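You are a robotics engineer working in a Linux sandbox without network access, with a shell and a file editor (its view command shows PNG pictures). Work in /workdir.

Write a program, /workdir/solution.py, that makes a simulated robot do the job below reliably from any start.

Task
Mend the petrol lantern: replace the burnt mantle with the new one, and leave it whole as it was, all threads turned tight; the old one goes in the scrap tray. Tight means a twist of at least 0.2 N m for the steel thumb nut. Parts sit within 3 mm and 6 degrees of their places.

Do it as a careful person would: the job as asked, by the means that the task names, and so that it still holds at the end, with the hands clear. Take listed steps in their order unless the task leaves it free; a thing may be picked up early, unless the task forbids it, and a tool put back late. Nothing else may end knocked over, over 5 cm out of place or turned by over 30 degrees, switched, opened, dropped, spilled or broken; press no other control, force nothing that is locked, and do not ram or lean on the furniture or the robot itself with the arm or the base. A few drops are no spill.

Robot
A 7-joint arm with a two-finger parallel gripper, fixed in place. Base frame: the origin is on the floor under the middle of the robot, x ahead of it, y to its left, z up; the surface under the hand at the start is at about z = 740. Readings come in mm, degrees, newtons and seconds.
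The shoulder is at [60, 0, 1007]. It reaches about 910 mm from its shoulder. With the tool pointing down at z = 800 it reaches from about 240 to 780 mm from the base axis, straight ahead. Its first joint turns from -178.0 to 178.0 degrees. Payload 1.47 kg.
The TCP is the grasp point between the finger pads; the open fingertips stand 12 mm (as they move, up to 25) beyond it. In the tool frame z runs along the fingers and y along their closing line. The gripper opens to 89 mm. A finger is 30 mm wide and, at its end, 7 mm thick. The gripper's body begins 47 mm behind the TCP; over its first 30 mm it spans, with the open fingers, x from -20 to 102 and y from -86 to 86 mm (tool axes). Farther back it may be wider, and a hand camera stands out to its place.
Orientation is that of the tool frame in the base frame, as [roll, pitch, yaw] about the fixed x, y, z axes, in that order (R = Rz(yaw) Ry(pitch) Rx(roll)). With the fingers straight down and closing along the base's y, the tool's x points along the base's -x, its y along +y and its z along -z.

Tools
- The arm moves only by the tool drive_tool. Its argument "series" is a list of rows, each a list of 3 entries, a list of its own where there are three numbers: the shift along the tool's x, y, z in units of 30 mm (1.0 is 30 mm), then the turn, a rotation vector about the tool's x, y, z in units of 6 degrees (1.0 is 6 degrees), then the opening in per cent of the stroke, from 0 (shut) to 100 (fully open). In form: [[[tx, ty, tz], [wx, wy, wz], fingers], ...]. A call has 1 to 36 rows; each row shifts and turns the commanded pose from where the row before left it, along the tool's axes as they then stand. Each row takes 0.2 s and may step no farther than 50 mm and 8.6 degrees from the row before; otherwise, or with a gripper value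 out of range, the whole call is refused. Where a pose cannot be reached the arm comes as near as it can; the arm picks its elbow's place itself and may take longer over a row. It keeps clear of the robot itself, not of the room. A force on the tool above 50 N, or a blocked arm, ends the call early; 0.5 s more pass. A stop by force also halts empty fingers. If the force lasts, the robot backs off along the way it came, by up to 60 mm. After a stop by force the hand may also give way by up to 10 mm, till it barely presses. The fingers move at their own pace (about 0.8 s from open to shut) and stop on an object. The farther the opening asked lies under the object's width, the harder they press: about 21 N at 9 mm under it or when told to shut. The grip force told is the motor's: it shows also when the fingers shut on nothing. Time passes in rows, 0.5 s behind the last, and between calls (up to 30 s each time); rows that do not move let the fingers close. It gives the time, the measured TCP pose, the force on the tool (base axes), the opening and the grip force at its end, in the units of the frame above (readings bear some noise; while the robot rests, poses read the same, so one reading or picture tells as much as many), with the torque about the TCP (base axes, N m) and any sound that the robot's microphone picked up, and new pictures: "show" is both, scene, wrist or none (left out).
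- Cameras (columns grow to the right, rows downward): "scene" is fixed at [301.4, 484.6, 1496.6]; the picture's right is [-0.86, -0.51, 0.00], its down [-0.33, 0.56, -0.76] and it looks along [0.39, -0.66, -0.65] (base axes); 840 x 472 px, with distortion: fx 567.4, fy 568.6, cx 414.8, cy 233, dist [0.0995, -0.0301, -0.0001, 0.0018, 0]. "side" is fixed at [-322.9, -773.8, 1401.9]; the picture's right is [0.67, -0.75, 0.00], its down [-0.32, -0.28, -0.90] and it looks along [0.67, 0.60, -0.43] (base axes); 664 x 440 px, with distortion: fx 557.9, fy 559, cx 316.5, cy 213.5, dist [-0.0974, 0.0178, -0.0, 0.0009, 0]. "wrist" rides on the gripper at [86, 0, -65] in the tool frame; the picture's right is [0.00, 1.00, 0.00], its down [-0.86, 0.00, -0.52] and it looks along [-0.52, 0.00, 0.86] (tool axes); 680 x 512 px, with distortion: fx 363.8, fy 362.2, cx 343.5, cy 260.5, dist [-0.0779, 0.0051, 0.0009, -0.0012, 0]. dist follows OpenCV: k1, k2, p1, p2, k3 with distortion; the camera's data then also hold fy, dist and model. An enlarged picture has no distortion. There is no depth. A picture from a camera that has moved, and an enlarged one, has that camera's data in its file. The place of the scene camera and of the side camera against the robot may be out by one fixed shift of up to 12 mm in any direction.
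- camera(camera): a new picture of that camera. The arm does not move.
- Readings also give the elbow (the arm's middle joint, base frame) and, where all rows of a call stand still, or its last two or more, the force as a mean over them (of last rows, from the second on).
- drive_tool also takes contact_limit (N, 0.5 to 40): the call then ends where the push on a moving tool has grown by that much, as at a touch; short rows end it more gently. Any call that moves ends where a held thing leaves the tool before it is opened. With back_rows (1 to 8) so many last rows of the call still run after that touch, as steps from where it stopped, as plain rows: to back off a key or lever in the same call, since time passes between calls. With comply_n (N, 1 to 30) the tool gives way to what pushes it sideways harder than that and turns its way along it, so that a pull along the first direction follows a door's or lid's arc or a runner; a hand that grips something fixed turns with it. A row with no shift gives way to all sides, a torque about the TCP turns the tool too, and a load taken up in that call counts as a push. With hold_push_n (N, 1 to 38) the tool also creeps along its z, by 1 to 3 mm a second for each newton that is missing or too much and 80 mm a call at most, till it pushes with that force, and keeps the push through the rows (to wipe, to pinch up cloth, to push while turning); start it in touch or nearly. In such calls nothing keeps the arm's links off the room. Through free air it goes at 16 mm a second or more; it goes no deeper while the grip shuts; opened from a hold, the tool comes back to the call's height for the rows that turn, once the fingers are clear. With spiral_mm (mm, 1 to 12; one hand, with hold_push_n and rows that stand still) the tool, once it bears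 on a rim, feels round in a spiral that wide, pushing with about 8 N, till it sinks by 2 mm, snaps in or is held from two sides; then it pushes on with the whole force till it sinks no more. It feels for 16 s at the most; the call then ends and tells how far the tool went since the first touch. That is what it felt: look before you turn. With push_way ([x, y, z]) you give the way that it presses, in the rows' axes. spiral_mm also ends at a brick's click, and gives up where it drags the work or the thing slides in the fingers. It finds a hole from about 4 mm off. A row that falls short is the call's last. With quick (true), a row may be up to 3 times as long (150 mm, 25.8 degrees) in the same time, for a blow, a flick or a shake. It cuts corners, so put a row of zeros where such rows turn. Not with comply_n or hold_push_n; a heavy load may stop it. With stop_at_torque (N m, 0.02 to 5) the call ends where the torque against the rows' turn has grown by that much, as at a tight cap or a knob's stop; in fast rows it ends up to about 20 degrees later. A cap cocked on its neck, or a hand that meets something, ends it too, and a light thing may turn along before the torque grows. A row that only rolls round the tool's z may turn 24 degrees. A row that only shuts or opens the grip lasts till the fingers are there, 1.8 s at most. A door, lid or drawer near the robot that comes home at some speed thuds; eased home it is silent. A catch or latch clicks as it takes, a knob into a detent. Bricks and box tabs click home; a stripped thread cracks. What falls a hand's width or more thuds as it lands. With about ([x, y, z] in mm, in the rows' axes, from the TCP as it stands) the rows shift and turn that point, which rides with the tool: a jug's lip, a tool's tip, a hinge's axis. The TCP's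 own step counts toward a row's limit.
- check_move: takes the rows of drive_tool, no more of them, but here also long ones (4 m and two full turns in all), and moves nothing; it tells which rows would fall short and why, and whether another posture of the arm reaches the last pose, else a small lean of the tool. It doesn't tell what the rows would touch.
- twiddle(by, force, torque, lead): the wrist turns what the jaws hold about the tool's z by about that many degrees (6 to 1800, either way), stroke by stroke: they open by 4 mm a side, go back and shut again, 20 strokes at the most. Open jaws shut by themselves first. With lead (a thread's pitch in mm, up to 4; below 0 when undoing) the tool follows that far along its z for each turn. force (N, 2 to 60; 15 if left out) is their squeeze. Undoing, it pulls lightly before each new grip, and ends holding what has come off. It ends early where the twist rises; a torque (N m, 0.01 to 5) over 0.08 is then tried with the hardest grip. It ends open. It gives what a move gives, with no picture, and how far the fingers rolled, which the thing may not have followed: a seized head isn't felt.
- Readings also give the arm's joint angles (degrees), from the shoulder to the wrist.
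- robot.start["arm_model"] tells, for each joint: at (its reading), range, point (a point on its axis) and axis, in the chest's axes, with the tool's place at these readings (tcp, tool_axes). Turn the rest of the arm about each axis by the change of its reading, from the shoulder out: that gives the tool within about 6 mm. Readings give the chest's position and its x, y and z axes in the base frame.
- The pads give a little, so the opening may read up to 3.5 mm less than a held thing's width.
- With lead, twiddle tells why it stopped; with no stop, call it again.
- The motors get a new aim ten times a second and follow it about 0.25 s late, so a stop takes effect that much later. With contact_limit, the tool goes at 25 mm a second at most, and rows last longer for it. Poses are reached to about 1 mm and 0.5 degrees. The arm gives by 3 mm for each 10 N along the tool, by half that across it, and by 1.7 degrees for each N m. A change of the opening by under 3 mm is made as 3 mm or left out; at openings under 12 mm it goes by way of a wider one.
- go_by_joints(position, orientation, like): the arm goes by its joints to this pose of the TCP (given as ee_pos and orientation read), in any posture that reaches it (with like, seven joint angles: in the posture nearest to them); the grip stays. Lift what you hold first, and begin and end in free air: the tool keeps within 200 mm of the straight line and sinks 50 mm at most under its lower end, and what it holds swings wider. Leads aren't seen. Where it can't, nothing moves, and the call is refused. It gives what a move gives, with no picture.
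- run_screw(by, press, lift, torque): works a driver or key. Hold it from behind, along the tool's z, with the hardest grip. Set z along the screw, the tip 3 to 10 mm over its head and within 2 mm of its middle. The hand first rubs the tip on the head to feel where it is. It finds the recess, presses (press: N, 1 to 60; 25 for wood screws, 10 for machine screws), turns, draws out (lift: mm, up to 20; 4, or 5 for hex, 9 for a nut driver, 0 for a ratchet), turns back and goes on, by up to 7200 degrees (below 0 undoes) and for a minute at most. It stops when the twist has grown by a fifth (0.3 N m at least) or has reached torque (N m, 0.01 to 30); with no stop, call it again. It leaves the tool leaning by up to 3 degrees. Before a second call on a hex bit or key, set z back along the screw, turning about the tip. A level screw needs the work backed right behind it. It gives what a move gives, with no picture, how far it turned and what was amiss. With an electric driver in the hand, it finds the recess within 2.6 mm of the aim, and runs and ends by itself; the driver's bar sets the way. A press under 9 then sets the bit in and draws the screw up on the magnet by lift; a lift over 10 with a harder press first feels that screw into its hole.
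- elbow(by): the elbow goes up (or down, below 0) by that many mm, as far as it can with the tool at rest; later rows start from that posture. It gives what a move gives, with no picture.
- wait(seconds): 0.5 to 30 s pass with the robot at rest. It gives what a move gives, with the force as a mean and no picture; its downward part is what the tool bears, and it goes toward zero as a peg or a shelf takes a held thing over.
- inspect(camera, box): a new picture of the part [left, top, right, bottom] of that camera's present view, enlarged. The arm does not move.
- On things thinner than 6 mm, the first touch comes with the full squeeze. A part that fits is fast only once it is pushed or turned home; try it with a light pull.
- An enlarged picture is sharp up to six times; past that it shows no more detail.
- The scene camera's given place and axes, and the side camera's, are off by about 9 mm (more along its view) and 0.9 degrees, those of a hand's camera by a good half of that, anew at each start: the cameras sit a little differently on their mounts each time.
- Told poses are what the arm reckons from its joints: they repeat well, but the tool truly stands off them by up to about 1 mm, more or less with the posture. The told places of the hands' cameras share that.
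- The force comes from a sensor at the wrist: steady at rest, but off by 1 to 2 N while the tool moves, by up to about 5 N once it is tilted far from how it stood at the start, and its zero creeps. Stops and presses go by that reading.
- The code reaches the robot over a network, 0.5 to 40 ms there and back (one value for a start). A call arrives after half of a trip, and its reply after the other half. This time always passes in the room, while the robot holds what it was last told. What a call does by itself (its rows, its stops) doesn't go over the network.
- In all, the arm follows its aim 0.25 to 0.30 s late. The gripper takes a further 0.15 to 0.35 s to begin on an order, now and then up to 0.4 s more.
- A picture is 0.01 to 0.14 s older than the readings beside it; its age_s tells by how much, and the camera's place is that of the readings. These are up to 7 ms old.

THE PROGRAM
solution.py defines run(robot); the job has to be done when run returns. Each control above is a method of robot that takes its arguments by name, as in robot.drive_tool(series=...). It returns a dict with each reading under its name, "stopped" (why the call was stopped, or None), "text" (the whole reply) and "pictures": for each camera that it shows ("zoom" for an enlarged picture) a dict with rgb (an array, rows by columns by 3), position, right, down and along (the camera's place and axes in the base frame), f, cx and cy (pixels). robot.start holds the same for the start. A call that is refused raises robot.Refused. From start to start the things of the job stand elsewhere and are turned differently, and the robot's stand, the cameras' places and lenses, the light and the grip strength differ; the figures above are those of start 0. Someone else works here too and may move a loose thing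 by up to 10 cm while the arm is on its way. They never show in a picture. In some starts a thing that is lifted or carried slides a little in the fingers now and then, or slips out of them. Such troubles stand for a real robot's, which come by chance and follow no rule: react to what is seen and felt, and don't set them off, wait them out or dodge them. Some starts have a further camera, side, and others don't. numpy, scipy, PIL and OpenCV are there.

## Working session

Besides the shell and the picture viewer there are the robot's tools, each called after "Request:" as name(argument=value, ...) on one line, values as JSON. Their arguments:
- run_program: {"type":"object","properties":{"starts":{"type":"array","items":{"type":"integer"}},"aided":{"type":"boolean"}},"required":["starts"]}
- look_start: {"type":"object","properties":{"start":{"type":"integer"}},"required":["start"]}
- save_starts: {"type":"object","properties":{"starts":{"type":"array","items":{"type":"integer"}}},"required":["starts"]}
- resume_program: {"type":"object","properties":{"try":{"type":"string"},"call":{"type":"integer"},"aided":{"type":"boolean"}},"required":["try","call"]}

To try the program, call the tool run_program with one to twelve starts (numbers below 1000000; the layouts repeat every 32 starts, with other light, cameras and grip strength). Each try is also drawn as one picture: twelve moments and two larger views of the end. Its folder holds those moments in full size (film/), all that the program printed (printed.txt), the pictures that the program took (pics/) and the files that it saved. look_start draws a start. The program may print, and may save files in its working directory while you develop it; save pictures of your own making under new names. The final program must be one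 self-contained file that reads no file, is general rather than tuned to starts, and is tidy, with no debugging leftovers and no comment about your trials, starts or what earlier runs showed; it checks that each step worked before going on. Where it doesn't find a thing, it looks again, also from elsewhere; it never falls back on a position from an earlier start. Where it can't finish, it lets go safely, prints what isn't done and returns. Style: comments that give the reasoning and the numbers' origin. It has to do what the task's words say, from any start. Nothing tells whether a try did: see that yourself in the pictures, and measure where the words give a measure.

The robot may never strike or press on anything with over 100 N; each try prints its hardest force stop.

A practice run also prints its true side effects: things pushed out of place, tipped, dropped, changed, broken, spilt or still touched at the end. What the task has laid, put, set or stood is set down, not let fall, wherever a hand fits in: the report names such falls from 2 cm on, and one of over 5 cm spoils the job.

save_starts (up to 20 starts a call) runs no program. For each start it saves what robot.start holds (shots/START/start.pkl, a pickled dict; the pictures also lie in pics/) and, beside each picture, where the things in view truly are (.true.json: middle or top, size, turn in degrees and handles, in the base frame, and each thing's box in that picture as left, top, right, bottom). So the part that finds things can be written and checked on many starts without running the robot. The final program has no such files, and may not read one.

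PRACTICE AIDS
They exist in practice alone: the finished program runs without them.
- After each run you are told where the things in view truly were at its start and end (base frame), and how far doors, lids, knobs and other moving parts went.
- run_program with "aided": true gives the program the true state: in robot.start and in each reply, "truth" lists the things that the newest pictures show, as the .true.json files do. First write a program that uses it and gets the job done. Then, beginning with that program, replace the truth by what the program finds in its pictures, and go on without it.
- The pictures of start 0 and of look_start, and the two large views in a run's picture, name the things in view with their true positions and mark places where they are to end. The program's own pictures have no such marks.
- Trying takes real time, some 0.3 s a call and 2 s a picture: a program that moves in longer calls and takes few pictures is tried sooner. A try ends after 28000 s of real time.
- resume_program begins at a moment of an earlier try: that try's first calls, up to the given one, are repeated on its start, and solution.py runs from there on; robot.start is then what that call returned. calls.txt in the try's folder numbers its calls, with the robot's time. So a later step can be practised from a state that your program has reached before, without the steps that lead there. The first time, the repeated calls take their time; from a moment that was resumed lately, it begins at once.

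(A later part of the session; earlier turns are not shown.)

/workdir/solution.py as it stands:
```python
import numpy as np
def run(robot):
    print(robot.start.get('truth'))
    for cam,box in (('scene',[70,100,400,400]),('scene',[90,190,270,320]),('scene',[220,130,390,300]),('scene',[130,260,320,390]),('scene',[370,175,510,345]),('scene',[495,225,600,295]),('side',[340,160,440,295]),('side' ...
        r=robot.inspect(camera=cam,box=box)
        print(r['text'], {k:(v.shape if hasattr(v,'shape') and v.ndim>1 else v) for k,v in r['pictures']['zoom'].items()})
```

Request:
run_program(starts=[0], aided=true)

```text
start 0: the program ran to its end; ended at 0 s after 9 calls; force stops 0; side effects: none; picture: runs/003_start0/film.png
truly, at the start (base frame, mm): red petrol lantern middle [616.0, -164.0, 843.0], turned -99.0 degrees; new mantle middle [424.0, -348.0, 763.0], turned -147.0 degrees; glass globe middle [616.0, -164.0, 886.0], turned -99.0 degrees; lantern hood middle [616.0, -164.0, 953.0], turned -99.0 degrees; steel thumb nut middle [624.0, -111.0, 941.0], turned -99.0 degrees; steel thumb nut middle [608.0, -216.0, 941.0], turned -99.0 degrees; burnt mantle middle [616.0, -164.0, 882.0], turned -99.0 degrees; lamp scrap top [560.0, 40.0, 744.0], turned -90.0 degrees
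truly, at the end (base frame, mm): red petrol lantern middle [616.0, -164.0, 843.0], turned -99.0 degrees; new mantle middle [424.0, -348.0, 763.0], turned -147.0 degrees; glass globe middle [616.0, -164.0, 886.0], turned -99.0 degrees; lantern hood middle [616.0, -164.0, 953.0], turned -99.0 degrees; steel thumb nut middle [624.0, -111.0, 941.0], turned -99.0 degrees; steel thumb nut middle [608.0, -216.0, 941.0], turned -99.0 degrees; burnt mantle middle [616.0, -164.0, 882.0], turned -99.0 degrees; lamp scrap top [560.0, 40.0, 744.0], turned -90.0 degrees
': 664.5, 'cy': 210.5, 'age_s': 0.027, 'rgb': (475, 840, 3)}
3.68 times; it has an f, cx and cy of its own {'position': array([ 301.4,  484.6, 1496.6]), 'right': array([-0.8612, -0.5082,  0.    ]), 'down': array([-0.3279,  0.5557, -0.764 ]), 'along': array([ 0.3883, -0.658 , -0.6452]), 'f': 2089.7, 'cx': 1268.1, 'cy': 157.1, 'age_s': 0.034, 'rgb': (475, 840, 3)}
2.80 times; it has an f, cx and cy of its own {'position': array([ 301.4,  484.6, 1496.6]), 'right': array([-0.8612, -0.5082,  0.    ]), 'down': array([-0.3279,  0.5557, -0.764 ]), 'along': array([ 0.3883, -0.658 , -0.6452]), 'f': 1591.1, 'cx': 725.1, 'cy': 287.2, 'age_s': 0.04, 'rgb': (475, 840, 3)}
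3.68 times; it has an f, cx and cy of its own {'position': array([ 301.4,  484.6, 1496.6]), 'right': array([-0.8612, -0.5082,  0.    ]), 'down': array([-0.3279,  0.5557, -0.764 ]), 'along': array([ 0.3883, -0.658 , -0.6452]), 'f': 2089.7, 'cx': 1107.4, 'cy': -97.2, 'age_s': 0.024, 'rgb': (475, 840, 3)}
2.81 times; it has an f, cx and cy of its own {'position': array([ 301.4,  484.6, 1496.6]), 'right': array([-0.8612, -0.5082,  0.    ]), 'down': array([-0.3279,  0.5557, -0.764 ]), 'along': array([ 0.3883, -0.658 , -0.6452]), 'f': 1591.8, 'cx': 349.7, 'cy': 162.0, 'age_s': 0.054, 'rgb': (475, 840, 3)}
6.82 times; it has an f, cx and cy of its own {'position': array([ 301.4,  484.6, 1496.6]), 'right': array([-0.8612, -0.5082,  0.    ]), 'down': array([-0.3279,  0.5557, -0.764 ]), 'along': array([ 0.3883, -0.658 , -0.6452]), 'f': 3867.0, 'cx': -476.0, 'cy': 54.1, 'age_s': 0.037, 'rgb': (475, 840, 3)}
3.25 times; it has an f, cx and cy of its own {'position': array([-322.9, -773.8, 1401.9]), 'right': array([ 0.6665, -0.7455,  0.    ]), 'down': array([-0.3176, -0.2839, -0.9047]), 'along': array([ 0.6745,  0.603 , -0.426 ]), 'f': 1813.6, 'cx': 91.8, 'cy': 174.4, 'age_s': 0.046, 'rgb': (441, 664, 3)}
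7.17 times; it has an f, cx and cy of its own {'position': array([-322.9, -773.8, 1401.9]), 'right': array([ 0.6665, -0.7455,  0.    ]), 'down': array([-0.3176, -0.2839, -0.9047]), 'along': array([ 0.6745,  0.603 , -0.426 ]), 'f': 3999.8, 'cx': -489.6, 'cy': -585.6, 'age_s': 0.029, 'rgb': (441, 664, 3)}
2.91 times; it has an f, cx and cy of its own {'position': array([ 229.4, -304.7, 1268.1]), 'right': array([0.e+00, 1.e+00, 5.e-04]), 'down': array([ 8.554e-01, -2.000e-04,  5.179e-01]), 'along': array([ 5.179e-01,  4.000e-04, -8.554e-01]), 'f': 1058.9, 'cx': 36.0, 'cy': 31.5, 'age_s': 0.028, 'rgb': (513, 680, 3)}
```

```bash
cd /workdir; ls -R runs/003_start0; cat runs/003_start0/calls.txt; head -c 2500 runs/003_start0/printed.txt; python3 -c "
import cv2,glob,numpy as np
f=sorted(glob.glob('runs/003_start0/pics/*zoom*.png'))
ims=[cv2.resize(cv2.imread(x),(840,475)) if i<6 else cv2.imread(x) for i,x in enumerate(f)]
cv2.imwrite('view/a.png',np.vstack([np.hstack(ims[0:2]),np.hstack(ims[2:4]),np.hstack(ims[4:6])]))
"
```

```text
runs/003_start0:
calls.txt
film
film.png
pics
printed.txt
solution.py

runs/003_start0/film:
00_0s.png
01_0s.png
02_0s.png
03_0s.png
04_0s.png
05_0s.png
06_0s.png
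07_0s.png
08_0s.png
09_0s.png
10_0s.png
11_0s.png

runs/003_start0/pics:
000_scene.json
000_scene.png
000_side.json
000_side.png
000_wrist.json
000_wrist.png
001_zoom.json
001_zoom.png
002_zoom.json
002_zoom.png
003_zoom.json
003_zoom.png
004_zoom.json
004_zoom.png
005_zoom.json
005_zoom.png
006_zoom.json
006_zoom.png
007_zoom.json
007_zoom.png
008_zoom.json
008_zoom.png
009_zoom.json
009_zoom.png
1 0.1 s inspect
2 0.1 s inspect
3 0.1 s inspect
4 0.2 s inspect
5 0.2 s inspect
6 0.3 s inspect
7 0.3 s inspect
8 0.4 s inspect
9 0.4 s inspect
[{'name': 'red petrol lantern', 'centre': [616.0, -164.0, 843.0], 'size': [144.0, 144.0, 206.0], 'yaw': -99.0, 'tilt': 0, 'foot_top_z': [740.0, 946.0]}, {'name': 'new mantle', 'centre': [424.0, -348.0, 763.0], 'size': [26.0, 26.0, 46.0], 'yaw': -147.0, 'tilt': 0, 'foot_top_z': [740.0, 786.0]}, {'name': 'glass globe', 'centre': [616.0, -164.0, 886.0], 'size': [58.0, 58.0, 82.0], 'yaw': -99.0, 'tilt': 0, 'foot_top_z': [845.0, 927.0]}, {'name': 'lantern hood', 'centre': [616.0, -164.0, 953.0], 'size': [132.0, 82.0, 48.0], 'yaw': -99.0, 'tilt': 0, 'foot_top_z': [929.0, 977.0]}, {'name': 'steel thumb nut', 'centre': [624.0, -111.0, 941.0], 'size': [25.0, 25.0, 18.0], 'yaw': -99.0, 'tilt': 0, 'foot_top_z': [932.0, 950.0]}, {'name': 'steel thumb nut', 'centre': [608.0, -216.0, 941.0], 'size': [25.0, 25.0, 18.0], 'yaw': -99.0, 'tilt': 0, 'foot_top_z': [932.0, 950.0]}, {'name': 'burnt mantle', 'centre': [616.0, -164.0, 882.0], 'size': [26.0, 26.0, 46.0], 'yaw': -99.0, 'tilt': 0, 'foot_top_z': [859.0, 905.0]}, {'name': 'lamp scrap', 'top': [560.0, 40.0, 744.0], 'size': [124.0, 104.0], 'yaw': -90.0}]
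1.60 times; it has an f, cx and cy of its own {'position': array([ 301.4,  484.6, 1496.6]), 'right': array([-0.8612, -0.5082,  0.    ]), 'down': array([-0.3279,  0.5557, -0.764 ]), 'along': array([ 0.3883, -0.658 , -0.6452]), 'f': 905.5, 'cx': 664.5, 'cy': 210.5, 'age_s': 0.027, 'rgb': (475, 840, 3)}
3.68 times; it has an f, cx and cy of its own {'position': array([ 301.4,  484.6, 1496.6]), 'right': array([-0.8612, -0.5082,  0.    ]), 'down': array([-0.3279,  0.5557, -0.764 ]), 'along': array([ 0.3883, -0.658 , -0.6452]), 'f': 2089.7, 'cx': 1268.1, 'cy': 157.1, 'age_s': 0.034, 'rgb': (475, 840, 3)}
2.80 times; it has an f, cx and cy of its own {'position': array([ 301.4,  484.6, 1496.6]), 'right': array([-0.8612, -0.5082,  0.    ]), 'down': array([-0.3279,  0.5557, -0.764 ]), 'along': array([ 0.3883, -0.658 , -0.6452]), 'f': 1591.1, 'cx': 725.1, 'cy': 287.2, 'age_s': 0.04, 'rgb': (475, 840, 3)}
3.68 times; it has an f, cx and cy of its own {'position': array([ 301.4,  484.6, 1496.6]), 'right': array([-0.8612, -0.5082,  0.    ]), 'down': array([-0.3279,  0.5557, -0.764 ]), 'along': array([ 0.3883, -0.658 , -0.6452]), 'f': 2089.7, 'cx': 1107.4, 'cy': -97.2, 'age_s': 0.024, 'rgb': (475, 840, 3)}
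2.81 times; it has an f, cx and cy of its own {'position': array([ 301.4,  484.6, 1496.6]), 'right': array([-0.8612, -0.5082,  0.    ]), 'down': array([-0.3279,  0.5557, -0.764 ]), 
```

View /workdir/view/a.png

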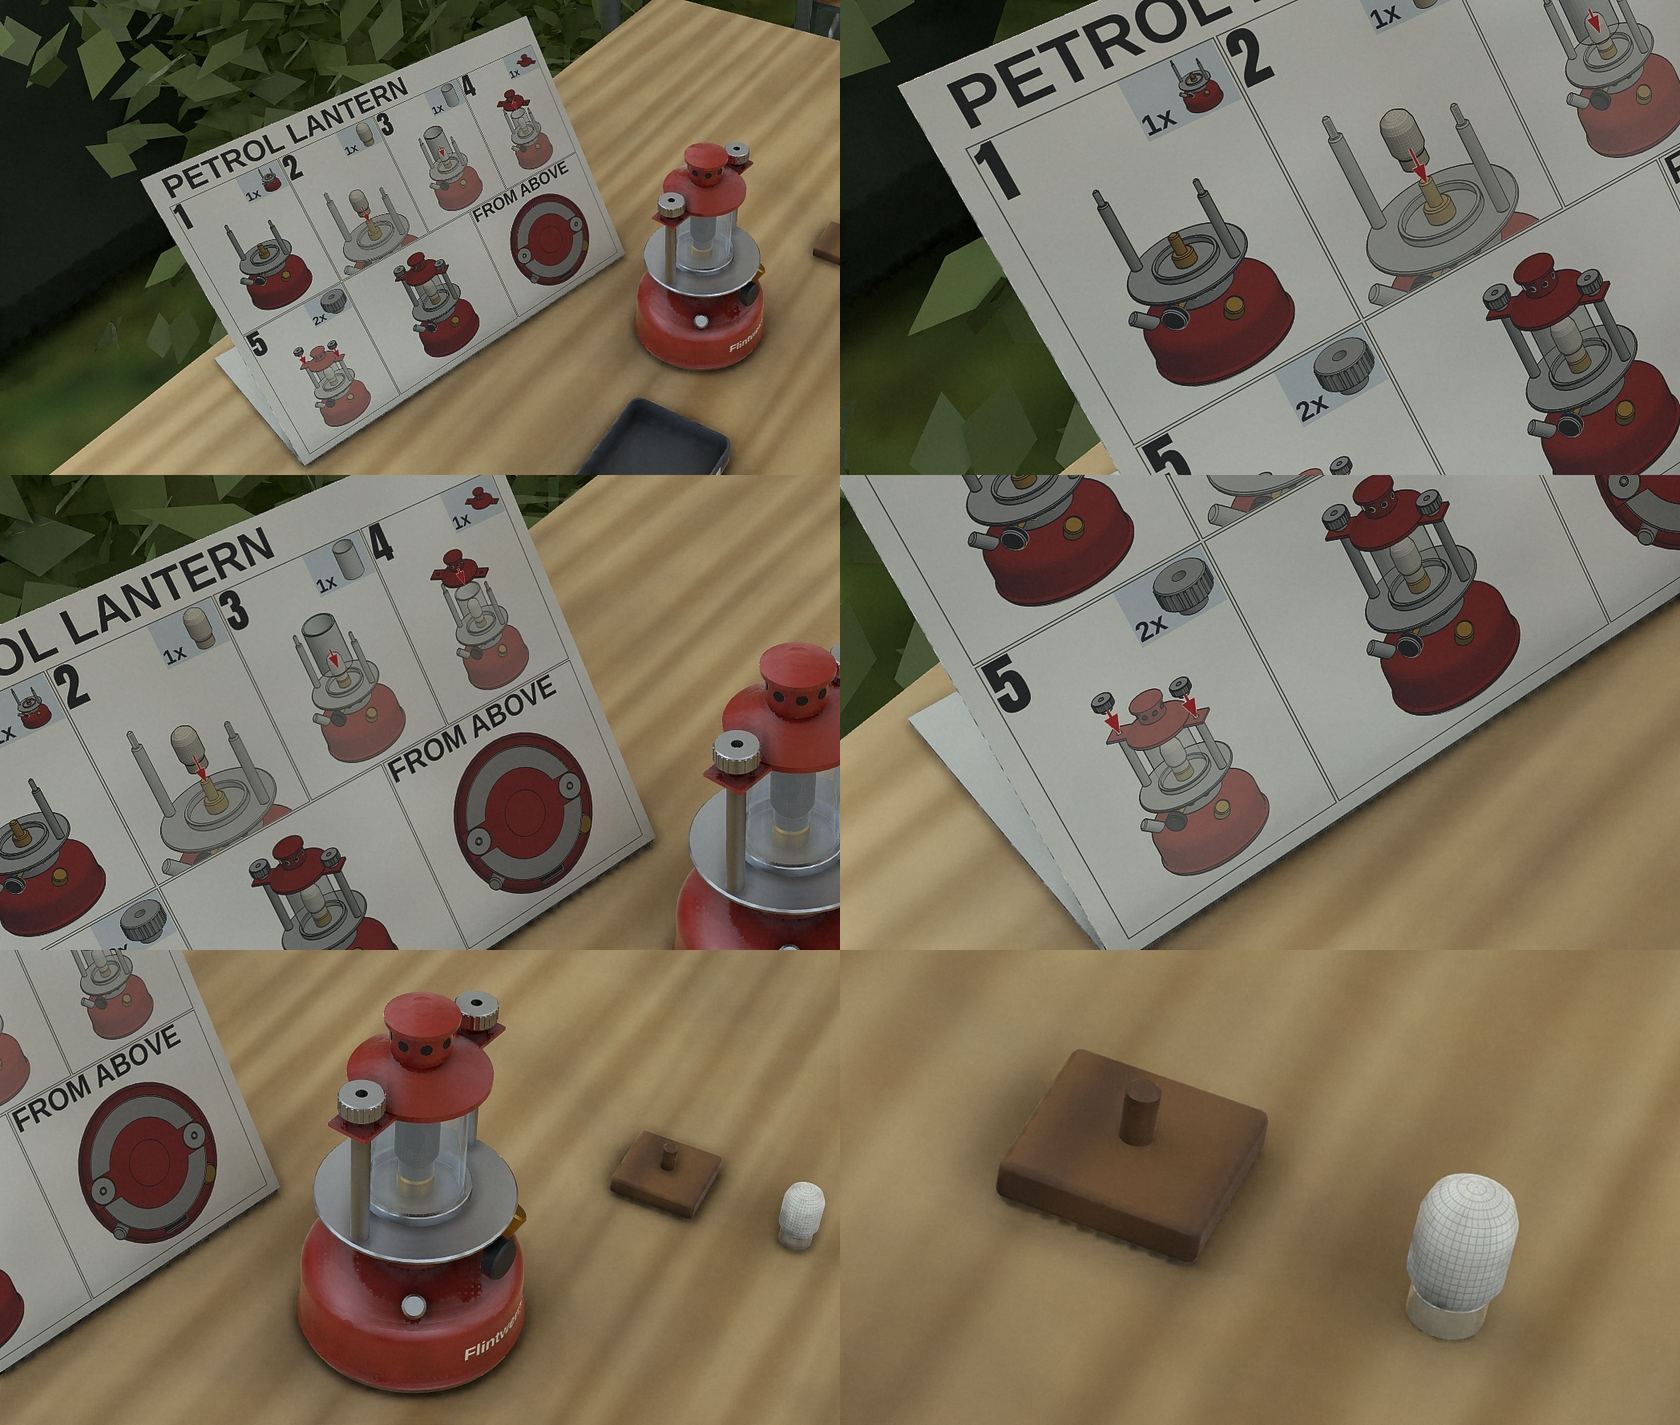

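```bash
cd /workdir; mkdir -p dev; cat > dev/lib0.py <<'EOF'
import numpy as np, cv2, pickle
from scipy.spatial.transform import Rotation as Rot
def down(yaw):
    "tool down, its x along the heading yaw"
    c,s=np.cos(np.radians(yaw)),np.sin(np.radians(yaw))
    return np.array([[c,s,0],[s,-c,0],[0,0,-1.]])
class Arm:
    def __init__(s,robot):
        s.r=robot; s.take(robot.start); s.g=100 if s.w>85 else 0
    def take(s,r,tag=None):
        s.last=r
        if 'ee_pos' in r:
            s.p=np.array(r['ee_pos'],float); s.R=Rot.from_euler('xyz',r['orientation'],degrees=True).as_matrix()
            s.q=np.array(r['joint angles']); s.w=r['gripper_width']; s.f=np.array(r['force'])
        if tag: print('##',tag, ' | '.join(l for l in r['text'].split('\n') if not l.startswith(('chest','elbow'))))
        return r
    def rows(s,p,R,step=40,turn=8):
        rv=Rot.from_matrix(s.R.T@R).as_rotvec(degrees=True)
        d=np.array(p,float)-s.p
        n=int(max(1,np.ceil(np.linalg.norm(d)/step),np.ceil(np.linalg.norm(rv)/turn)))
        out=[];C=s.R.copy()
        for i in range(n):
            out.append([(C.T@d/n/30).tolist(),(rv/n/6).tolist(),s.g])
            C=C@Rot.from_rotvec(rv/n,degrees=True).as_matrix()
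        return out
    def go(s,p,R=None,step=40,tag='go',**k):
        R=s.R if R is None else R
        rows=s.rows(p,R,step)
        for i in range(0,len(rows),36):
            r=s.take(s.r.drive_tool(series=rows[i:i+36],**k),tag and f'{tag} {np.round(p,1)}')
            if r['stopped']: break
        return r
    def grip(s,mm,n=1,**k):
        s.g=float(np.clip(mm/89*100,0,100))
        return s.take(s.r.drive_tool(series=[[[0,0,0],[0,0,0],s.g]]*n,**k),f'grip {mm}')
    def zoom(s,pt,half=60):
        pic=s.r.camera(camera='wrist')['pictures']['wrist']
        d=np.array(pt)-pic['position']; z=d@pic['along']
        u=pic['cx']+pic['f']*(d@pic['right'])/z; v=pic['cy']+pic['f']*(d@pic['down'])/z
        h=half*pic['f']/z
        return s.r.inspect(camera='wrist',box=[int(max(0,u-h)),int(max(0,v-h*.75)),int(min(680,u+h)),int(min(512,v+h*.75))])
def truth(r,name):
    return [t for t in r.get('truth',[]) if t['name']==name]
EOF
cat > dev/e1.py <<'EOF'
def run(robot):
    a=Arm(robot)
    L=truth(robot.start,'red petrol lantern')[0]; N=truth(robot.start,'steel thumb nut')
    c=np.array(L['centre']); yaw=L['yaw']
    a.go([c[0],c[1],1100],down(-135))
    a.go([c[0],c[1],1020],down(-99))
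    a.zoom([c[0],c[1],950],90)
    n=np.array(N[1]['centre'])
    a.go([n[0],n[1],990],down(-99))
    a.zoom([n[0],n[1],945],30)
    a.go([n[0],n[1],990],down(-9))
    a.zoom([n[0],n[1],945],30)
    a.go([n[0],n[1],990],down(-99))
    a.grip(40)
    a.go([n[0],n[1],953],down(-99),step=10,contact_limit=5)
    a.zoom([n[0],n[1],945],30)
    a.grip(15)
    a.zoom([n[0],n[1],945],30)
    r=a.take(robot.twiddle(by=-720,lead=-1.0,force=20),'twiddle')
    print(r.keys())
    r=a.zoom([n[0],n[1],945],30)
    print(r.get('truth'))
EOF
cat dev/lib0.py dev/e1.py > solution.py
```

```text
(no output)
```

Request:
run_program(starts=[0], aided=true)

```text
start 0: the program ran to its end; ended at 62 s after 21 calls; force stops 0; side effects: none; picture: runs/004_start0/film.png
truly, at the start (base frame, mm): red petrol lantern middle [616.0, -164.0, 843.0], turned -99.0 degrees; new mantle middle [424.0, -348.0, 763.0], turned -147.0 degrees; glass globe middle [616.0, -164.0, 886.0], turned -99.0 degrees; lantern hood middle [616.0, -164.0, 953.0], turned -99.0 degrees; steel thumb nut middle [624.0, -111.0, 941.0], turned -99.0 degrees; steel thumb nut middle [608.0, -216.0, 941.0], turned -99.0 degrees; burnt mantle middle [616.0, -164.0, 882.0], turned -99.0 degrees; lamp scrap top [560.0, 40.0, 744.0], turned -90.0 degrees
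truly, at the end (base frame, mm): red petrol lantern middle [558.0, -276.0, 843.0], turned 0.0 degrees; new mantle middle [424.0, -348.0, 763.0], turned -147.0 degrees; glass globe middle [558.0, -276.0, 886.0], turned 3.0 degrees; lantern hood middle [558.0, -277.0, 953.0], turned 0.0 degrees; steel thumb nut middle [505.0, -276.0, 941.0], turned 0.0 degrees; steel thumb nut middle [611.0, -276.0, 941.0], turned 112.0 degrees; burnt mantle middle [558.0, -277.0, 882.0], turned -41.0 degrees; lamp scrap top [560.0, 40.0, 744.0], turned -90.0 degrees; mantle block middle [519.0, -373.0, 756.0], turned -97.0 degrees; scrap tray middle [560.0, 40.0, 754.0], turned -90.0 degrees; lantern leaflet middle [892.0, -39.0, 873.0], turned -105.0 degrees
out the tool's z of: [110.0, -280.0]
## grip 15 t: 16.1 | ee_pos: [607.3, -217.1, 953.5] | orientation: [179.8, 0.3, -99.1] | force: [-0.2, -2.2, 0.3] | mean force: [-0.02, -1.24, 0.21] | moment: [-0.08, 0.0, 0.0] | gripper_width: 26.0 | gripper_force: 21.2 | joint angles: [-15.6, 24.1, -7.7, 87.5, 3.6, 68.9, 75.2] | joints allow a turn about the tool's z of: [110.0, -280.0]
## twiddle t: 61.9 | ee_pos: [607.6, -218.3, 963.2] | orientation: [179.6, -0.1, 10.9] | force: [-0.1, 0.0, 0.1] | mean force: [-0.15, -0.02, -0.09] | moment: [0.0, -0.01, 0.0] | gripper_width: 0.0 | gripper_force: 17.2 | joint angles: [-24.7, 23.4, 3.8, 86.9, -1.9, 69.6, -31.4] | fingers rolled: -148.0 | strokes: 3 | stopped: the grip shut on nothing
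dict_keys(['stopped', 'text', 't', 'ee_pos', 'orientation', 'force', 'mean force', 'moment', 'gripper_width', 'gripper_force', 'joint angles', 'elbow', 'chest position', 'chest axes', 'fingers rolled', 'strokes', 'truth', 'pictures'])
[{'name': 'red petrol lantern', 'centre': [558.0, -276.0, 843.0], 'size': [144.0, 144.0, 206.0], 'yaw': 0.0, 'tilt': 0, 'foot_top_z': [740.0, 946.0]}, {'name': 'new mantle', 'centre': [424.0, -348.0, 763.0], 'size': [26.0, 26.0, 46.0], 'yaw': -147.0, 'tilt': 0, 'foot_top_z': [740.0, 786.0]}, {'name': 'glass globe', 'centre': [558.0, -276.0, 886.0], 'size': [58.0, 58.0, 82.0], 'yaw': 3.0, 'tilt': 0, 'foot_top_z': [845.0, 927.0]}, {'name': 'lantern hood', 'centre': [558.0, -277.0, 953.0], 'size': [132.0, 82.0, 48.0], 'yaw': 0.0, 'tilt': 0, 'foot_top_z': [929.0, 977.0]}, {'name': 'steel thumb nut', 'centre': [505.0, -276.0, 941.0], 'size': [25.0, 25.0, 18.0], 'yaw': 0.0, 'tilt': 0, 'foot_top_z': [932.0, 950.0]}, {'name': 'steel thumb nut', 'centre': [611.0, -276.0, 941.0], 'size': [25.0, 25.0, 18.0], 'yaw': 112.0, 'tilt': 0, 'foot_top_z': [932.0, 950.0]}, {'name': 'burnt mantle', 'centre': [558.0, -277.0, 882.0], 'size': [26.0, 26.0, 46.0], 'yaw': -41.0, 'tilt': 0, 'foot_top_z': [859.0, 905.0]}, {'name': 'lamp scrap', 'top': [560.0, 40.0, 744.0], 'size': [124.0, 104.0], 'yaw': -90.0}, {'name': 'mantle block', 'centre': [519.0, -373.0, 756.0], 'size': [60.0, 60.0, 32.0], 'yaw': -97.0, 'tilt': 0, 'foot_top_z': [740.0, 772.0]}, {'name': 'scrap tray', 'centre': [560.0, 40.0, 754.0], 'size': [130.0, 110.0, 28.0], 'yaw': -90.0, 'tilt': 0, 'foot_top_z': [740.0, 768.0]}, {'name': 'lantern leaflet', 'centre': [892.0, -39.0, 873.0], 'size': [420.0, 193.0, 265.0], 'yaw': -105.0, 'tilt': 0, 'foot_top_z': [740.0, 1005.0]}]
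```

```bash
cd /workdir; cut -c1-420 runs/004_start0/printed.txt | head -14; cat runs/004_start0/calls.txt | tr '\n' ';'; cat > dev/mont.py <<'EOF'
import sys,cv2,glob,numpy as np
def mont(files,out,cols=3,w=640):
    ims=[]
    for f in files:
        im=cv2.imread(f); h=int(w*0.753)
        s=min(w/im.shape[1],h/im.shape[0]); im=cv2.resize(im,None,fx=s,fy=s,interpolation=cv2.INTER_AREA)
        c=np.zeros((h,w,3),np.uint8); c[:min(h,im.shape[0]),:min(w,im.shape[1])]=im[:h,:w]
        cv2.putText(c,'/'.join(f.split('/')[-3::2]),(3,16),0,0.5,(0,255,255),1); ims.append(c)
    while len(ims)%cols: ims.append(np.zeros_like(ims[0]))
    cv2.imwrite(out,np.vstack([np.hstack(ims[i:i+cols]) for i in range(0,len(ims),cols)]))
if __name__=='__main__':
    mont(sys.argv[3:],'view/a.png',int(sys.argv[1]),int(sys.argv[2]))
EOF
python3 dev/mont.py 3 600 runs/004_start0/pics/*zoom.png
```

```text
## go [ 616. -164. 1100.] t: 2.4 | ee_pos: [615.6, -163.6, 1099.9] | orientation: [-180.0, -0.1, -135.0] | force: [-0.2, 0.0, 0.2] | moment: [0.0, 0.0, 0.0] | gripper_width: 88.8 | gripper_force: 0.0 | joint angles: [-10.6, 23.6, -8.4, 64.2, 3.2, 92.5, 116.8] | joints allow a turn about the tool's z of: [60.0, -300.0]
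## go [ 616. -164. 1020.] t: 4.0 | ee_pos: [616.2, -164.1, 1020.0] | orientation: [-179.9, 0.2, -99.1] | force: [-0.1, -0.1, 0.4] | moment: [0.02, -0.01, 0.0] | gripper_width: 88.8 | gripper_force: 0.0 | joint angles: [-13.3, 20.7, -4.1, 81.5, 1.7, 77.9, 81.6] | joints allow a turn about the tool's z of: [100.0, -270.0]
## go [ 608. -216.  990.] t: 5.0 | ee_pos: [608.0, -215.9, 989.8] | orientation: [179.7, 0.0, -99.0] | force: [0.1, 0.4, 0.2] | moment: [-0.05, 0.01, 0.0] | gripper_width: 88.8 | gripper_force: 0.0 | joint angles: [-16.9, 23.3, -5.8, 82.6, 2.3, 74.5, 76.1] | joints allow a turn about the tool's z of: [100.0, -260.0]
## go [ 608. -216.  990.] t: 8.1 | ee_pos: [607.7, -216.7, 989.9] | orientation: [179.8, -0.2, -8.9] | force: [0.0, 0.1, 0.1] | moment: [-0.02, 0.01, 0.0] | gripper_width: 88.8 | gripper_force: 0.1 | joint angles: [-25.8, 22.8, 5.4, 83.4, -2.3, 73.7, -11.3] | joints allow a turn about the tool's z of: [190.0, -170.0]
## go [ 608. -216.  990.] t: 11.1 | ee_pos: [608.1, -215.5, 989.6] | orientation: [-179.8, 0.0, -99.1] | force: [0.2, -0.1, 0.1] | moment: [0.01, 0.03, 0.0] | gripper_width: 88.8 | gripper_force: 0.0 | joint angles: [-15.5, 23.0, -7.7, 83.3, 3.1, 73.8, 75.7] | joints allow a turn about the tool's z of: [100.0, -260.0]
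## grip 40 t: 12.7 | ee_pos: [608.3, -215.2, 989.6] | orientation: [-179.8, 0.0, -99.0] | force: [0.1, -0.1, -0.1] | mean force: [0.13, -0.06, -0.03] | moment: [0.01, 0.01, 0.0] | gripper_width: 40.4 | gripper_force: 0.1 | joint angles: [-15.5, 23.0, -7.6, 83.3, 3.1, 73.8, 75.7] | joints allow a turn about the tool's z of: [100.0, -260.0]
## go [ 608. -216.  953.] t: 14.7 | ee_pos: [607.6, -215.8, 953.4] | orientation: [-179.9, 0.0, -99.0] | force: [0.1, 0.2, 0.0] | moment: [-0.02, 0.01, 0.0] | gripper_width: 40.4 | gripper_force: 0.0 | joint angles: [-15.3, 23.7, -7.7, 88.1, 3.3, 68.2, 75.4] | joints allow a turn about the tool's z of: [110.0, -280.0]
## grip 15 t: 16.1 | ee_pos: [607.3, -217.1, 953.5] | orientation: [179.8, 0.3, -99.1] | force: [-0.2, -2.2, 0.3] | mean force: [-0.02, -1.24, 0.21] | moment: [-0.08, 0.0, 0.0] | gripper_width: 26.0 | gripper_force: 21.2 | joint angles: [-15.6, 24.1, -7.7, 87.5, 3.6, 68.9, 75.2] | joints allow a turn about the tool's z of: [110.0, -280.0]
## twiddle t: 61.9 | ee_pos: [607.6, -218.3, 963.2] | orientation: [179.6, -0.1, 10.9] | force: [-0.1, 0.0, 0.1] | mean force: [-0.15, -0.02, -0.09] | moment: [0.0, -0.01, 0.0] | gripper_width: 0.0 | gripper_force: 17.2 | joint angles: [-24.7, 23.4, 3.8, 86.9, -1.9, 69.6, -31.4] | fingers rolled: -148.0 | strokes: 3 | stopped: the grip shut on nothing
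dict_keys(['stopped', 'text', 't', 'ee_pos', 'orientation', 'force', 'mean force', 'moment', 'gripper_width', 'gripper_force', 'joint angles', 'elbow', 'chest position', 'chest axes', 'fingers rolled', 'strokes', 'truth', 'pictures'])
[{'name': 'red petrol lantern', 'centre': [558.0, -276.0, 843.0], 'size': [144.0, 144.0, 206.0], 'yaw': 0.0, 'tilt': 0, 'foot_top_z': [740.0, 946.0]}, {'name': 'new mantle', 'centre': [424.0, -348.0, 763.0], 'size': [26.0, 26.0, 46.0], 'yaw': -147.0, 'tilt': 0, 'foot_top_z': [740.0, 786.0]}, {'name': 'glass globe', 'centre': [558.0, -276.0, 886.0], 'size': [58.0, 58.0, 82.0], 'yaw': 3.0, 'tilt': 0, 'foot_top_z': [845
1 2.4 s drive_tool;2 4.0 s drive_tool;3 4.0 s camera;4 4.0 s inspect;5 5.0 s drive_tool;6 5.0 s camera;7 5.1 s inspect;8 8.1 s drive_tool;9 8.1 s camera;10 8.1 s inspect;11 11.1 s drive_tool;12 12.7 s drive_tool;13 14.7 s drive_tool;14 14.7 s camera;15 14.7 s inspect;16 16.1 s drive_tool;17 16.1 s camera;18 16.2 s inspect;19 61.9 s twiddle;20 61.9 s camera;21 62.0 s inspect;
```

View /workdir/view/a.png

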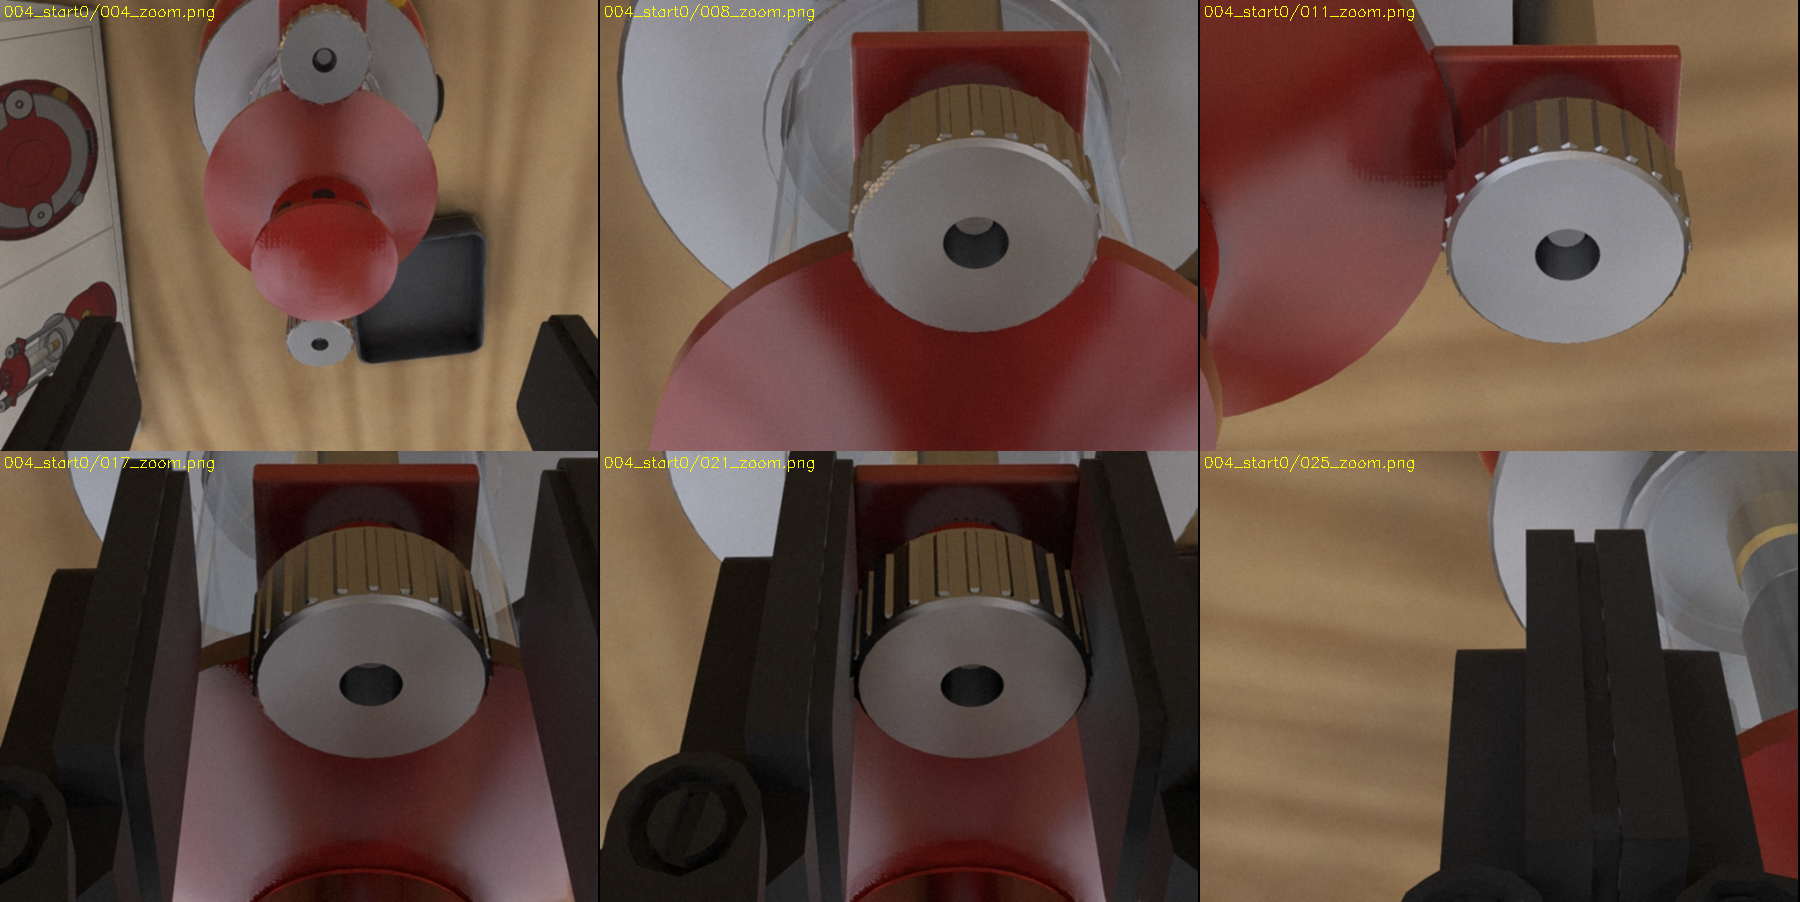

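```bash
cd /workdir; cat > dev/e2.py <<'EOF'
def aim(pt,az,el,dist):
    "tool pose whose camera looks at pt from azimuth az (camera side), elevation el; fingers appear at the bottom"
    u=np.array([np.cos(np.radians(az))*np.cos(np.radians(el)),np.sin(np.radians(az))*np.cos(np.radians(el)),np.sin(np.radians(el))])
    along=-u; right=np.cross(along,[0,0,1.]); right/=np.linalg.norm(right); right=-right
    dn=np.cross(along,right)
    Cb=np.c_[right,dn,along]; Ct=np.c_[[0,1,0],[-.855,0,-.518],[-.518,0,.855]]
    R=Cb@Ct.T
    u_,_,v_=np.linalg.svd(R);R=u_@v_
    return np.array(pt)+u*dist-R@[86,0,-65],R
def run(robot):
    a=Arm(robot)
    L=truth(robot.start,'red petrol lantern')[0]; N=truth(robot.start,'steel thumb nut')
    c=np.array(L['centre']); yaw=L['yaw']
    a.go([c[0]-150,c[1],1100],down(171))
    p,R=aim([c[0],c[1],940],171,3,230)
    print(p,R)
    a.go(p+[0,0,80],R); a.go(p,R)
    a.zoom([c[0],c[1],940],75)
    a.zoom([c[0],c[1],880],75)
    a.zoom(N[0]['centre'],30)
    a.zoom(N[1]['centre'],30)
    a.zoom([c[0],c[1],960],35)
    a.zoom([c[0],c[1],865],35)
    a.go(p+[0,0,120],R)
    a.go([450,-250,1000],down(-90))
    for w in (89,60,40,25,10,0):
        a.grip(w)
        pic=robot.camera(camera='side')['pictures']['side']
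        d=a.p-pic['position']; z=d@pic['along']
        u=pic['cx']+pic['f']*(d@pic['right'])/z; v=pic['cy']+pic['f']*(d@pic['down'])/z
        robot.inspect(camera='side',box=[int(u-70),int(v-70),int(u+70),int(v+25)])
    # fingertip reach by touching the table
    a.go([450,-250,790],down(-90))
    for w in (0,25,40,60,89):
        a.grip(w)
        a.go([450,-250,770],down(-90),tag=None)
        a.go([450,-250,745],step=1.5,contact_limit=3)
        a.take(robot.wait(seconds=0.5),'wait')
        a.go([450,-250,775],down(-90),tag=None)
EOF
cat dev/lib0.py dev/e2.py > solution.py
```

```text
(no output)
```

Request:
run_program(starts=[0], aided=true)

```text
start 0: the program ran to its end; ended at 49 s after 61 calls; force stops 0; side effects: none; picture: runs/005_start0/film.png
truly, at the start (base frame, mm): red petrol lantern middle [616.0, -164.0, 843.0], turned -99.0 degrees; new mantle middle [424.0, -348.0, 763.0], turned -147.0 degrees; glass globe middle [616.0, -164.0, 886.0], turned -99.0 degrees; lantern hood middle [616.0, -164.0, 953.0], turned -99.0 degrees; steel thumb nut middle [624.0, -111.0, 941.0], turned -99.0 degrees; steel thumb nut middle [608.0, -216.0, 941.0], turned -99.0 degrees; burnt mantle middle [616.0, -164.0, 882.0], turned -99.0 degrees; lamp scrap top [560.0, 40.0, 744.0], turned -90.0 degrees
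truly, at the end (base frame, mm): red petrol lantern middle [616.0, -164.0, 843.0], turned -99.0 degrees; new mantle middle [424.0, -348.0, 763.0], turned -147.0 degrees; glass globe middle [616.0, -164.0, 886.0], turned -99.0 degrees; lantern hood middle [616.0, -164.0, 953.0], turned -99.0 degrees; steel thumb nut middle [624.0, -111.0, 941.0], turned -99.0 degrees; steel thumb nut middle [608.0, -216.0, 941.0], turned -99.0 degrees; burnt mantle middle [616.0, -164.0, 882.0], turned -99.0 degrees; lamp scrap top [560.0, 40.0, 744.0], turned -90.0 degrees; mantle block middle [520.0, -360.0, 756.0], turned -90.0 degrees; scrap tray middle [560.0, 40.0, 754.0], turned -90.0 degrees
 as far along as the tool got
## wait t: 34.4 | ee_pos: [449.8, -250.9, 764.3] | orientation: [-179.9, 0.1, -90.1] | force: [-0.2, 0.1, 0.1] | mean force: [-0.11, 0.08, 0.31] | moment: [-0.01, -0.02, 0.0] | gripper_width: 40.0 | gripper_force: 0.4 | joint angles: [7.5, 25.3, -39.4, 128.8, 28.8, 34.5, 36.7]
## grip 60 t: 36.3 | ee_pos: [450.3, -249.0, 774.3] | orientation: [-180.0, -0.1, -89.9] | force: [-0.1, 0.1, -0.2] | mean force: [-0.08, 0.01, -0.2] | moment: [-0.02, -0.01, 0.0] | gripper_width: 60.0 | gripper_force: 0.1 | joint angles: [8.9, 23.7, -40.8, 129.0, 26.7, 35.6, 38.3] | joints allow a turn about the tool's z of: [160.0, -270.0]
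## go [ 450 -250  745] t: 39.3 | ee_pos: [450.6, -250.5, 760.8] | orientation: [-180.0, -0.1, -89.9] | force: [-0.6, 0.1, 0.5] | moment: [-0.01, -0.08, 0.02] | gripper_width: 60.0 | gripper_force: 0.0 | joint angles: [7.2, 25.8, -38.9, 128.7, 29.0, 34.2, 36.6] | joints allow a turn about the tool's z of: [160.0, -270.0] | stopped in row 8: the force on the tool changed by as much as was asked; the commanded pose now lies on the row's line, as far along as the tool got
## wait t: 40.3 | ee_pos: [450.5, -250.5, 760.8] | orientation: [-180.0, -0.1, -89.9] | force: [-0.2, 0.0, 0.3] | mean force: [-0.14, -0.01, 0.32] | moment: [-0.01, -0.04, 0.0] | gripper_width: 60.0 | gripper_force: 0.0 | joint angles: [7.2, 25.8, -38.9, 128.7, 29.0, 34.1, 36.6]
## grip 89 t: 42.4 | ee_pos: [449.7, -249.7, 775.5] | orientation: [179.8, 0.3, -90.0] | force: [-0.3, -0.2, -0.1] | mean force: [-0.13, -0.08, -0.17] | moment: [0.03, -0.05, 0.0] | gripper_width: 88.8 | gripper_force: 0.0 | joint angles: [8.5, 23.6, -40.7, 128.7, 26.6, 36.2, 38.2] | joints allow a turn about the tool's z of: [160.0, -270.0]
## go [ 450 -250  745] t: 46.4 | ee_pos: [450.0, -250.1, 752.2] | orientation: [-179.9, -0.1, -90.0] | force: [-0.1, 0.2, 0.4] | moment: [-0.02, -0.01, 0.0] | gripper_width: 88.8 | gripper_force: 0.1 | joint angles: [6.2, 26.9, -37.5, 128.8, 30.3, 32.9, 35.7] | joints allow a turn about the tool's z of: [160.0, -270.0] | stopped in row 13: the force on the tool changed by as much as was asked; the commanded pose now lies on the row's line, as far along as the tool got
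## wait t: 47.4 | ee_pos: [449.9, -250.0, 752.2] | orientation: [-179.9, -0.1, -90.0] | force: [0.0, 0.0, 0.3] | mean force: [0.03, -0.09, 0.35] | moment: [-0.01, 0.02, 0.01] | gripper_width: 88.8 | gripper_force: 0.2 | joint angles: [6.2, 26.8, -37.5, 128.9, 30.3, 32.8, 35.6]
```

View /workdir/runs/004_start0/film.png

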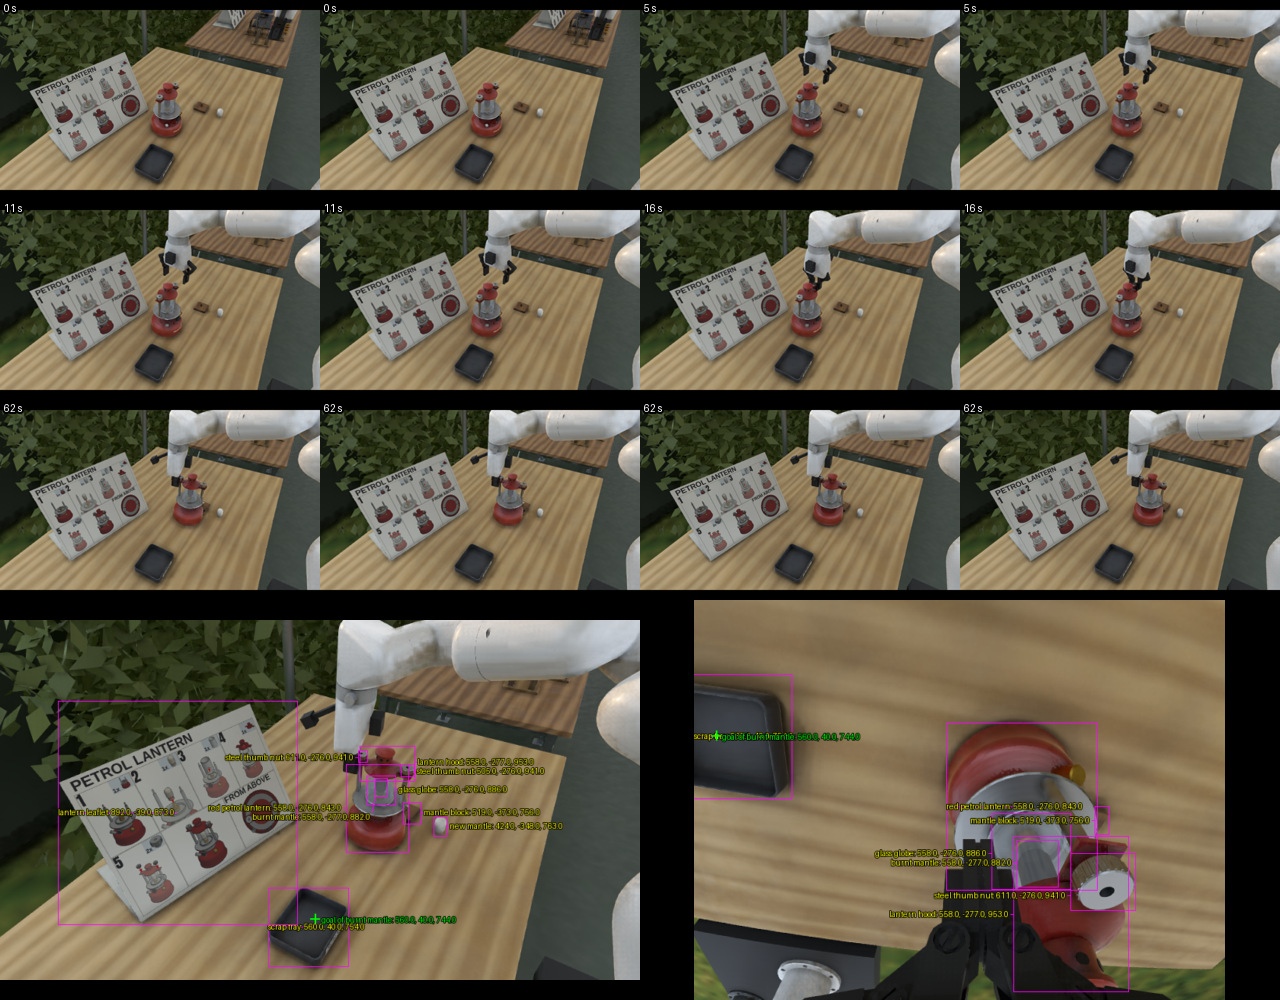

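```bash
cd /workdir; grep -E "wait" runs/005_start0/printed.txt | cut -c1-200; head -8 runs/005_start0/printed.txt | cut -c1-400; python3 dev/mont.py 3 660 $(ls runs/005_start0/pics/*zoom.png | head -9)
```

```text
## wait t: 23.3 | ee_pos: [450.9, -249.9, 764.1] | orientation: [-179.8, 0.1, -90.1] | force: [-0.1, 0.1, 0.2] | mean force: [-0.12, 0.11, 0.28] | moment: [-0.02, -0.03, 0.01] | gripper_width: 0.0 | g
## wait t: 28.9 | ee_pos: [450.9, -249.7, 765.2] | orientation: [-179.8, 0.0, -90.1] | force: [-0.3, -0.3, 0.1] | mean force: [-0.18, -0.13, 0.28] | moment: [0.03, -0.02, 0.0] | gripper_width: 24.8 | 
## wait t: 34.4 | ee_pos: [449.8, -250.9, 764.3] | orientation: [-179.9, 0.1, -90.1] | force: [-0.2, 0.1, 0.1] | mean force: [-0.11, 0.08, 0.31] | moment: [-0.01, -0.02, 0.0] | gripper_width: 40.0 | g
## wait t: 40.3 | ee_pos: [450.5, -250.5, 760.8] | orientation: [-180.0, -0.1, -89.9] | force: [-0.2, 0.0, 0.3] | mean force: [-0.14, -0.01, 0.32] | moment: [-0.01, -0.04, 0.0] | gripper_width: 60.0 |
## wait t: 47.4 | ee_pos: [449.9, -250.0, 752.2] | orientation: [-179.9, -0.1, -90.0] | force: [0.0, 0.0, 0.3] | mean force: [0.03, -0.09, 0.35] | moment: [-0.01, 0.02, 0.01] | gripper_width: 88.8 | g
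## go [ 466. -164. 1100.] t: 1.8 | ee_pos: [466.9, -163.6, 1100.6] | orientation: [-179.8, 0.0, 171.0] | force: [0.0, 0.2, -0.2] | moment: [-0.03, -0.01, 0.01] | gripper_width: 88.8 | gripper_force: 0.0 | joint angles: [-15.2, -7.5, -6.0, 103.2, -1.0, 84.3, 167.9] | joints allow a turn about the tool's z of: [0.0, -340.0]
[ 489.99106104 -144.04214473  986.61386676] [[-5.55298508e-01  1.56434465e-01  8.16805867e-01]
 [ 8.79506435e-02  9.87688341e-01 -1.29369340e-01]
 [-8.26987455e-01 -2.91970524e-17 -5.62220374e-01]]
## go [ 490.  -144.  1066.6] t: 3.8 | ee_pos: [489.2, -143.9, 1066.4] | orientation: [179.6, 55.6, 170.6] | force: [-0.1, 0.1, 0.1] | moment: [0.01, -0.01, -0.02] | gripper_width: 88.8 | gripper_force: 0.0 | joint angles: [-2.8, -34.7, -14.7, 158.1, 15.8, 0.7, 154.3] | joints allow a turn about the tool's z of: [60.0, -360.0]
## go [ 490.  -144.   986.6] t: 4.7 | ee_pos: [489.6, -144.3, 986.4] | orientation: [-179.8, 56.0, 171.1] | force: [-0.1, 0.4, 0.4] | moment: [-0.02, 0.03, -0.04] | gripper_width: 88.8 | gripper_force: 0.1 | joint angles: [20.8, -27.1, -37.7, 164.7, 15.8, -19.4, 148.9] | joints allow a turn about the tool's z of: [110.0, -360.0]
## go [ 490.  -144.  1106.6] t: 6.8 | ee_pos: [490.1, -144.6, 1107.1] | orientation: [-179.8, 56.0, 171.0] | force: [0.1, 0.1, 0.2] | moment: [-0.01, 0.01, -0.02] | gripper_width: 88.8 | gripper_force: 0.0 | joint angles: [-9.6, -36.9, -7.7, 153.1, 20.3, 8.5, 152.2] | joints allow a turn about the tool's z of: [60.0, -360.0]
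## go [ 450 -250 1000] t: 10.1 | ee_pos: [450.6, -249.7, 999.7] | orientation: [179.8, 0.4, -89.5] | force: [-0.5, -0.2, 0.1] | moment: [0.03, -0.07, 0.0] | gripper_width: 88.8 | gripper_force: 0.0 | joint angles: [18.5, -3.1, -50.2, 113.7, -2.3, 68.7, 58.7] | joints allow a turn about the tool's z of: [110.0, -280.0]
```

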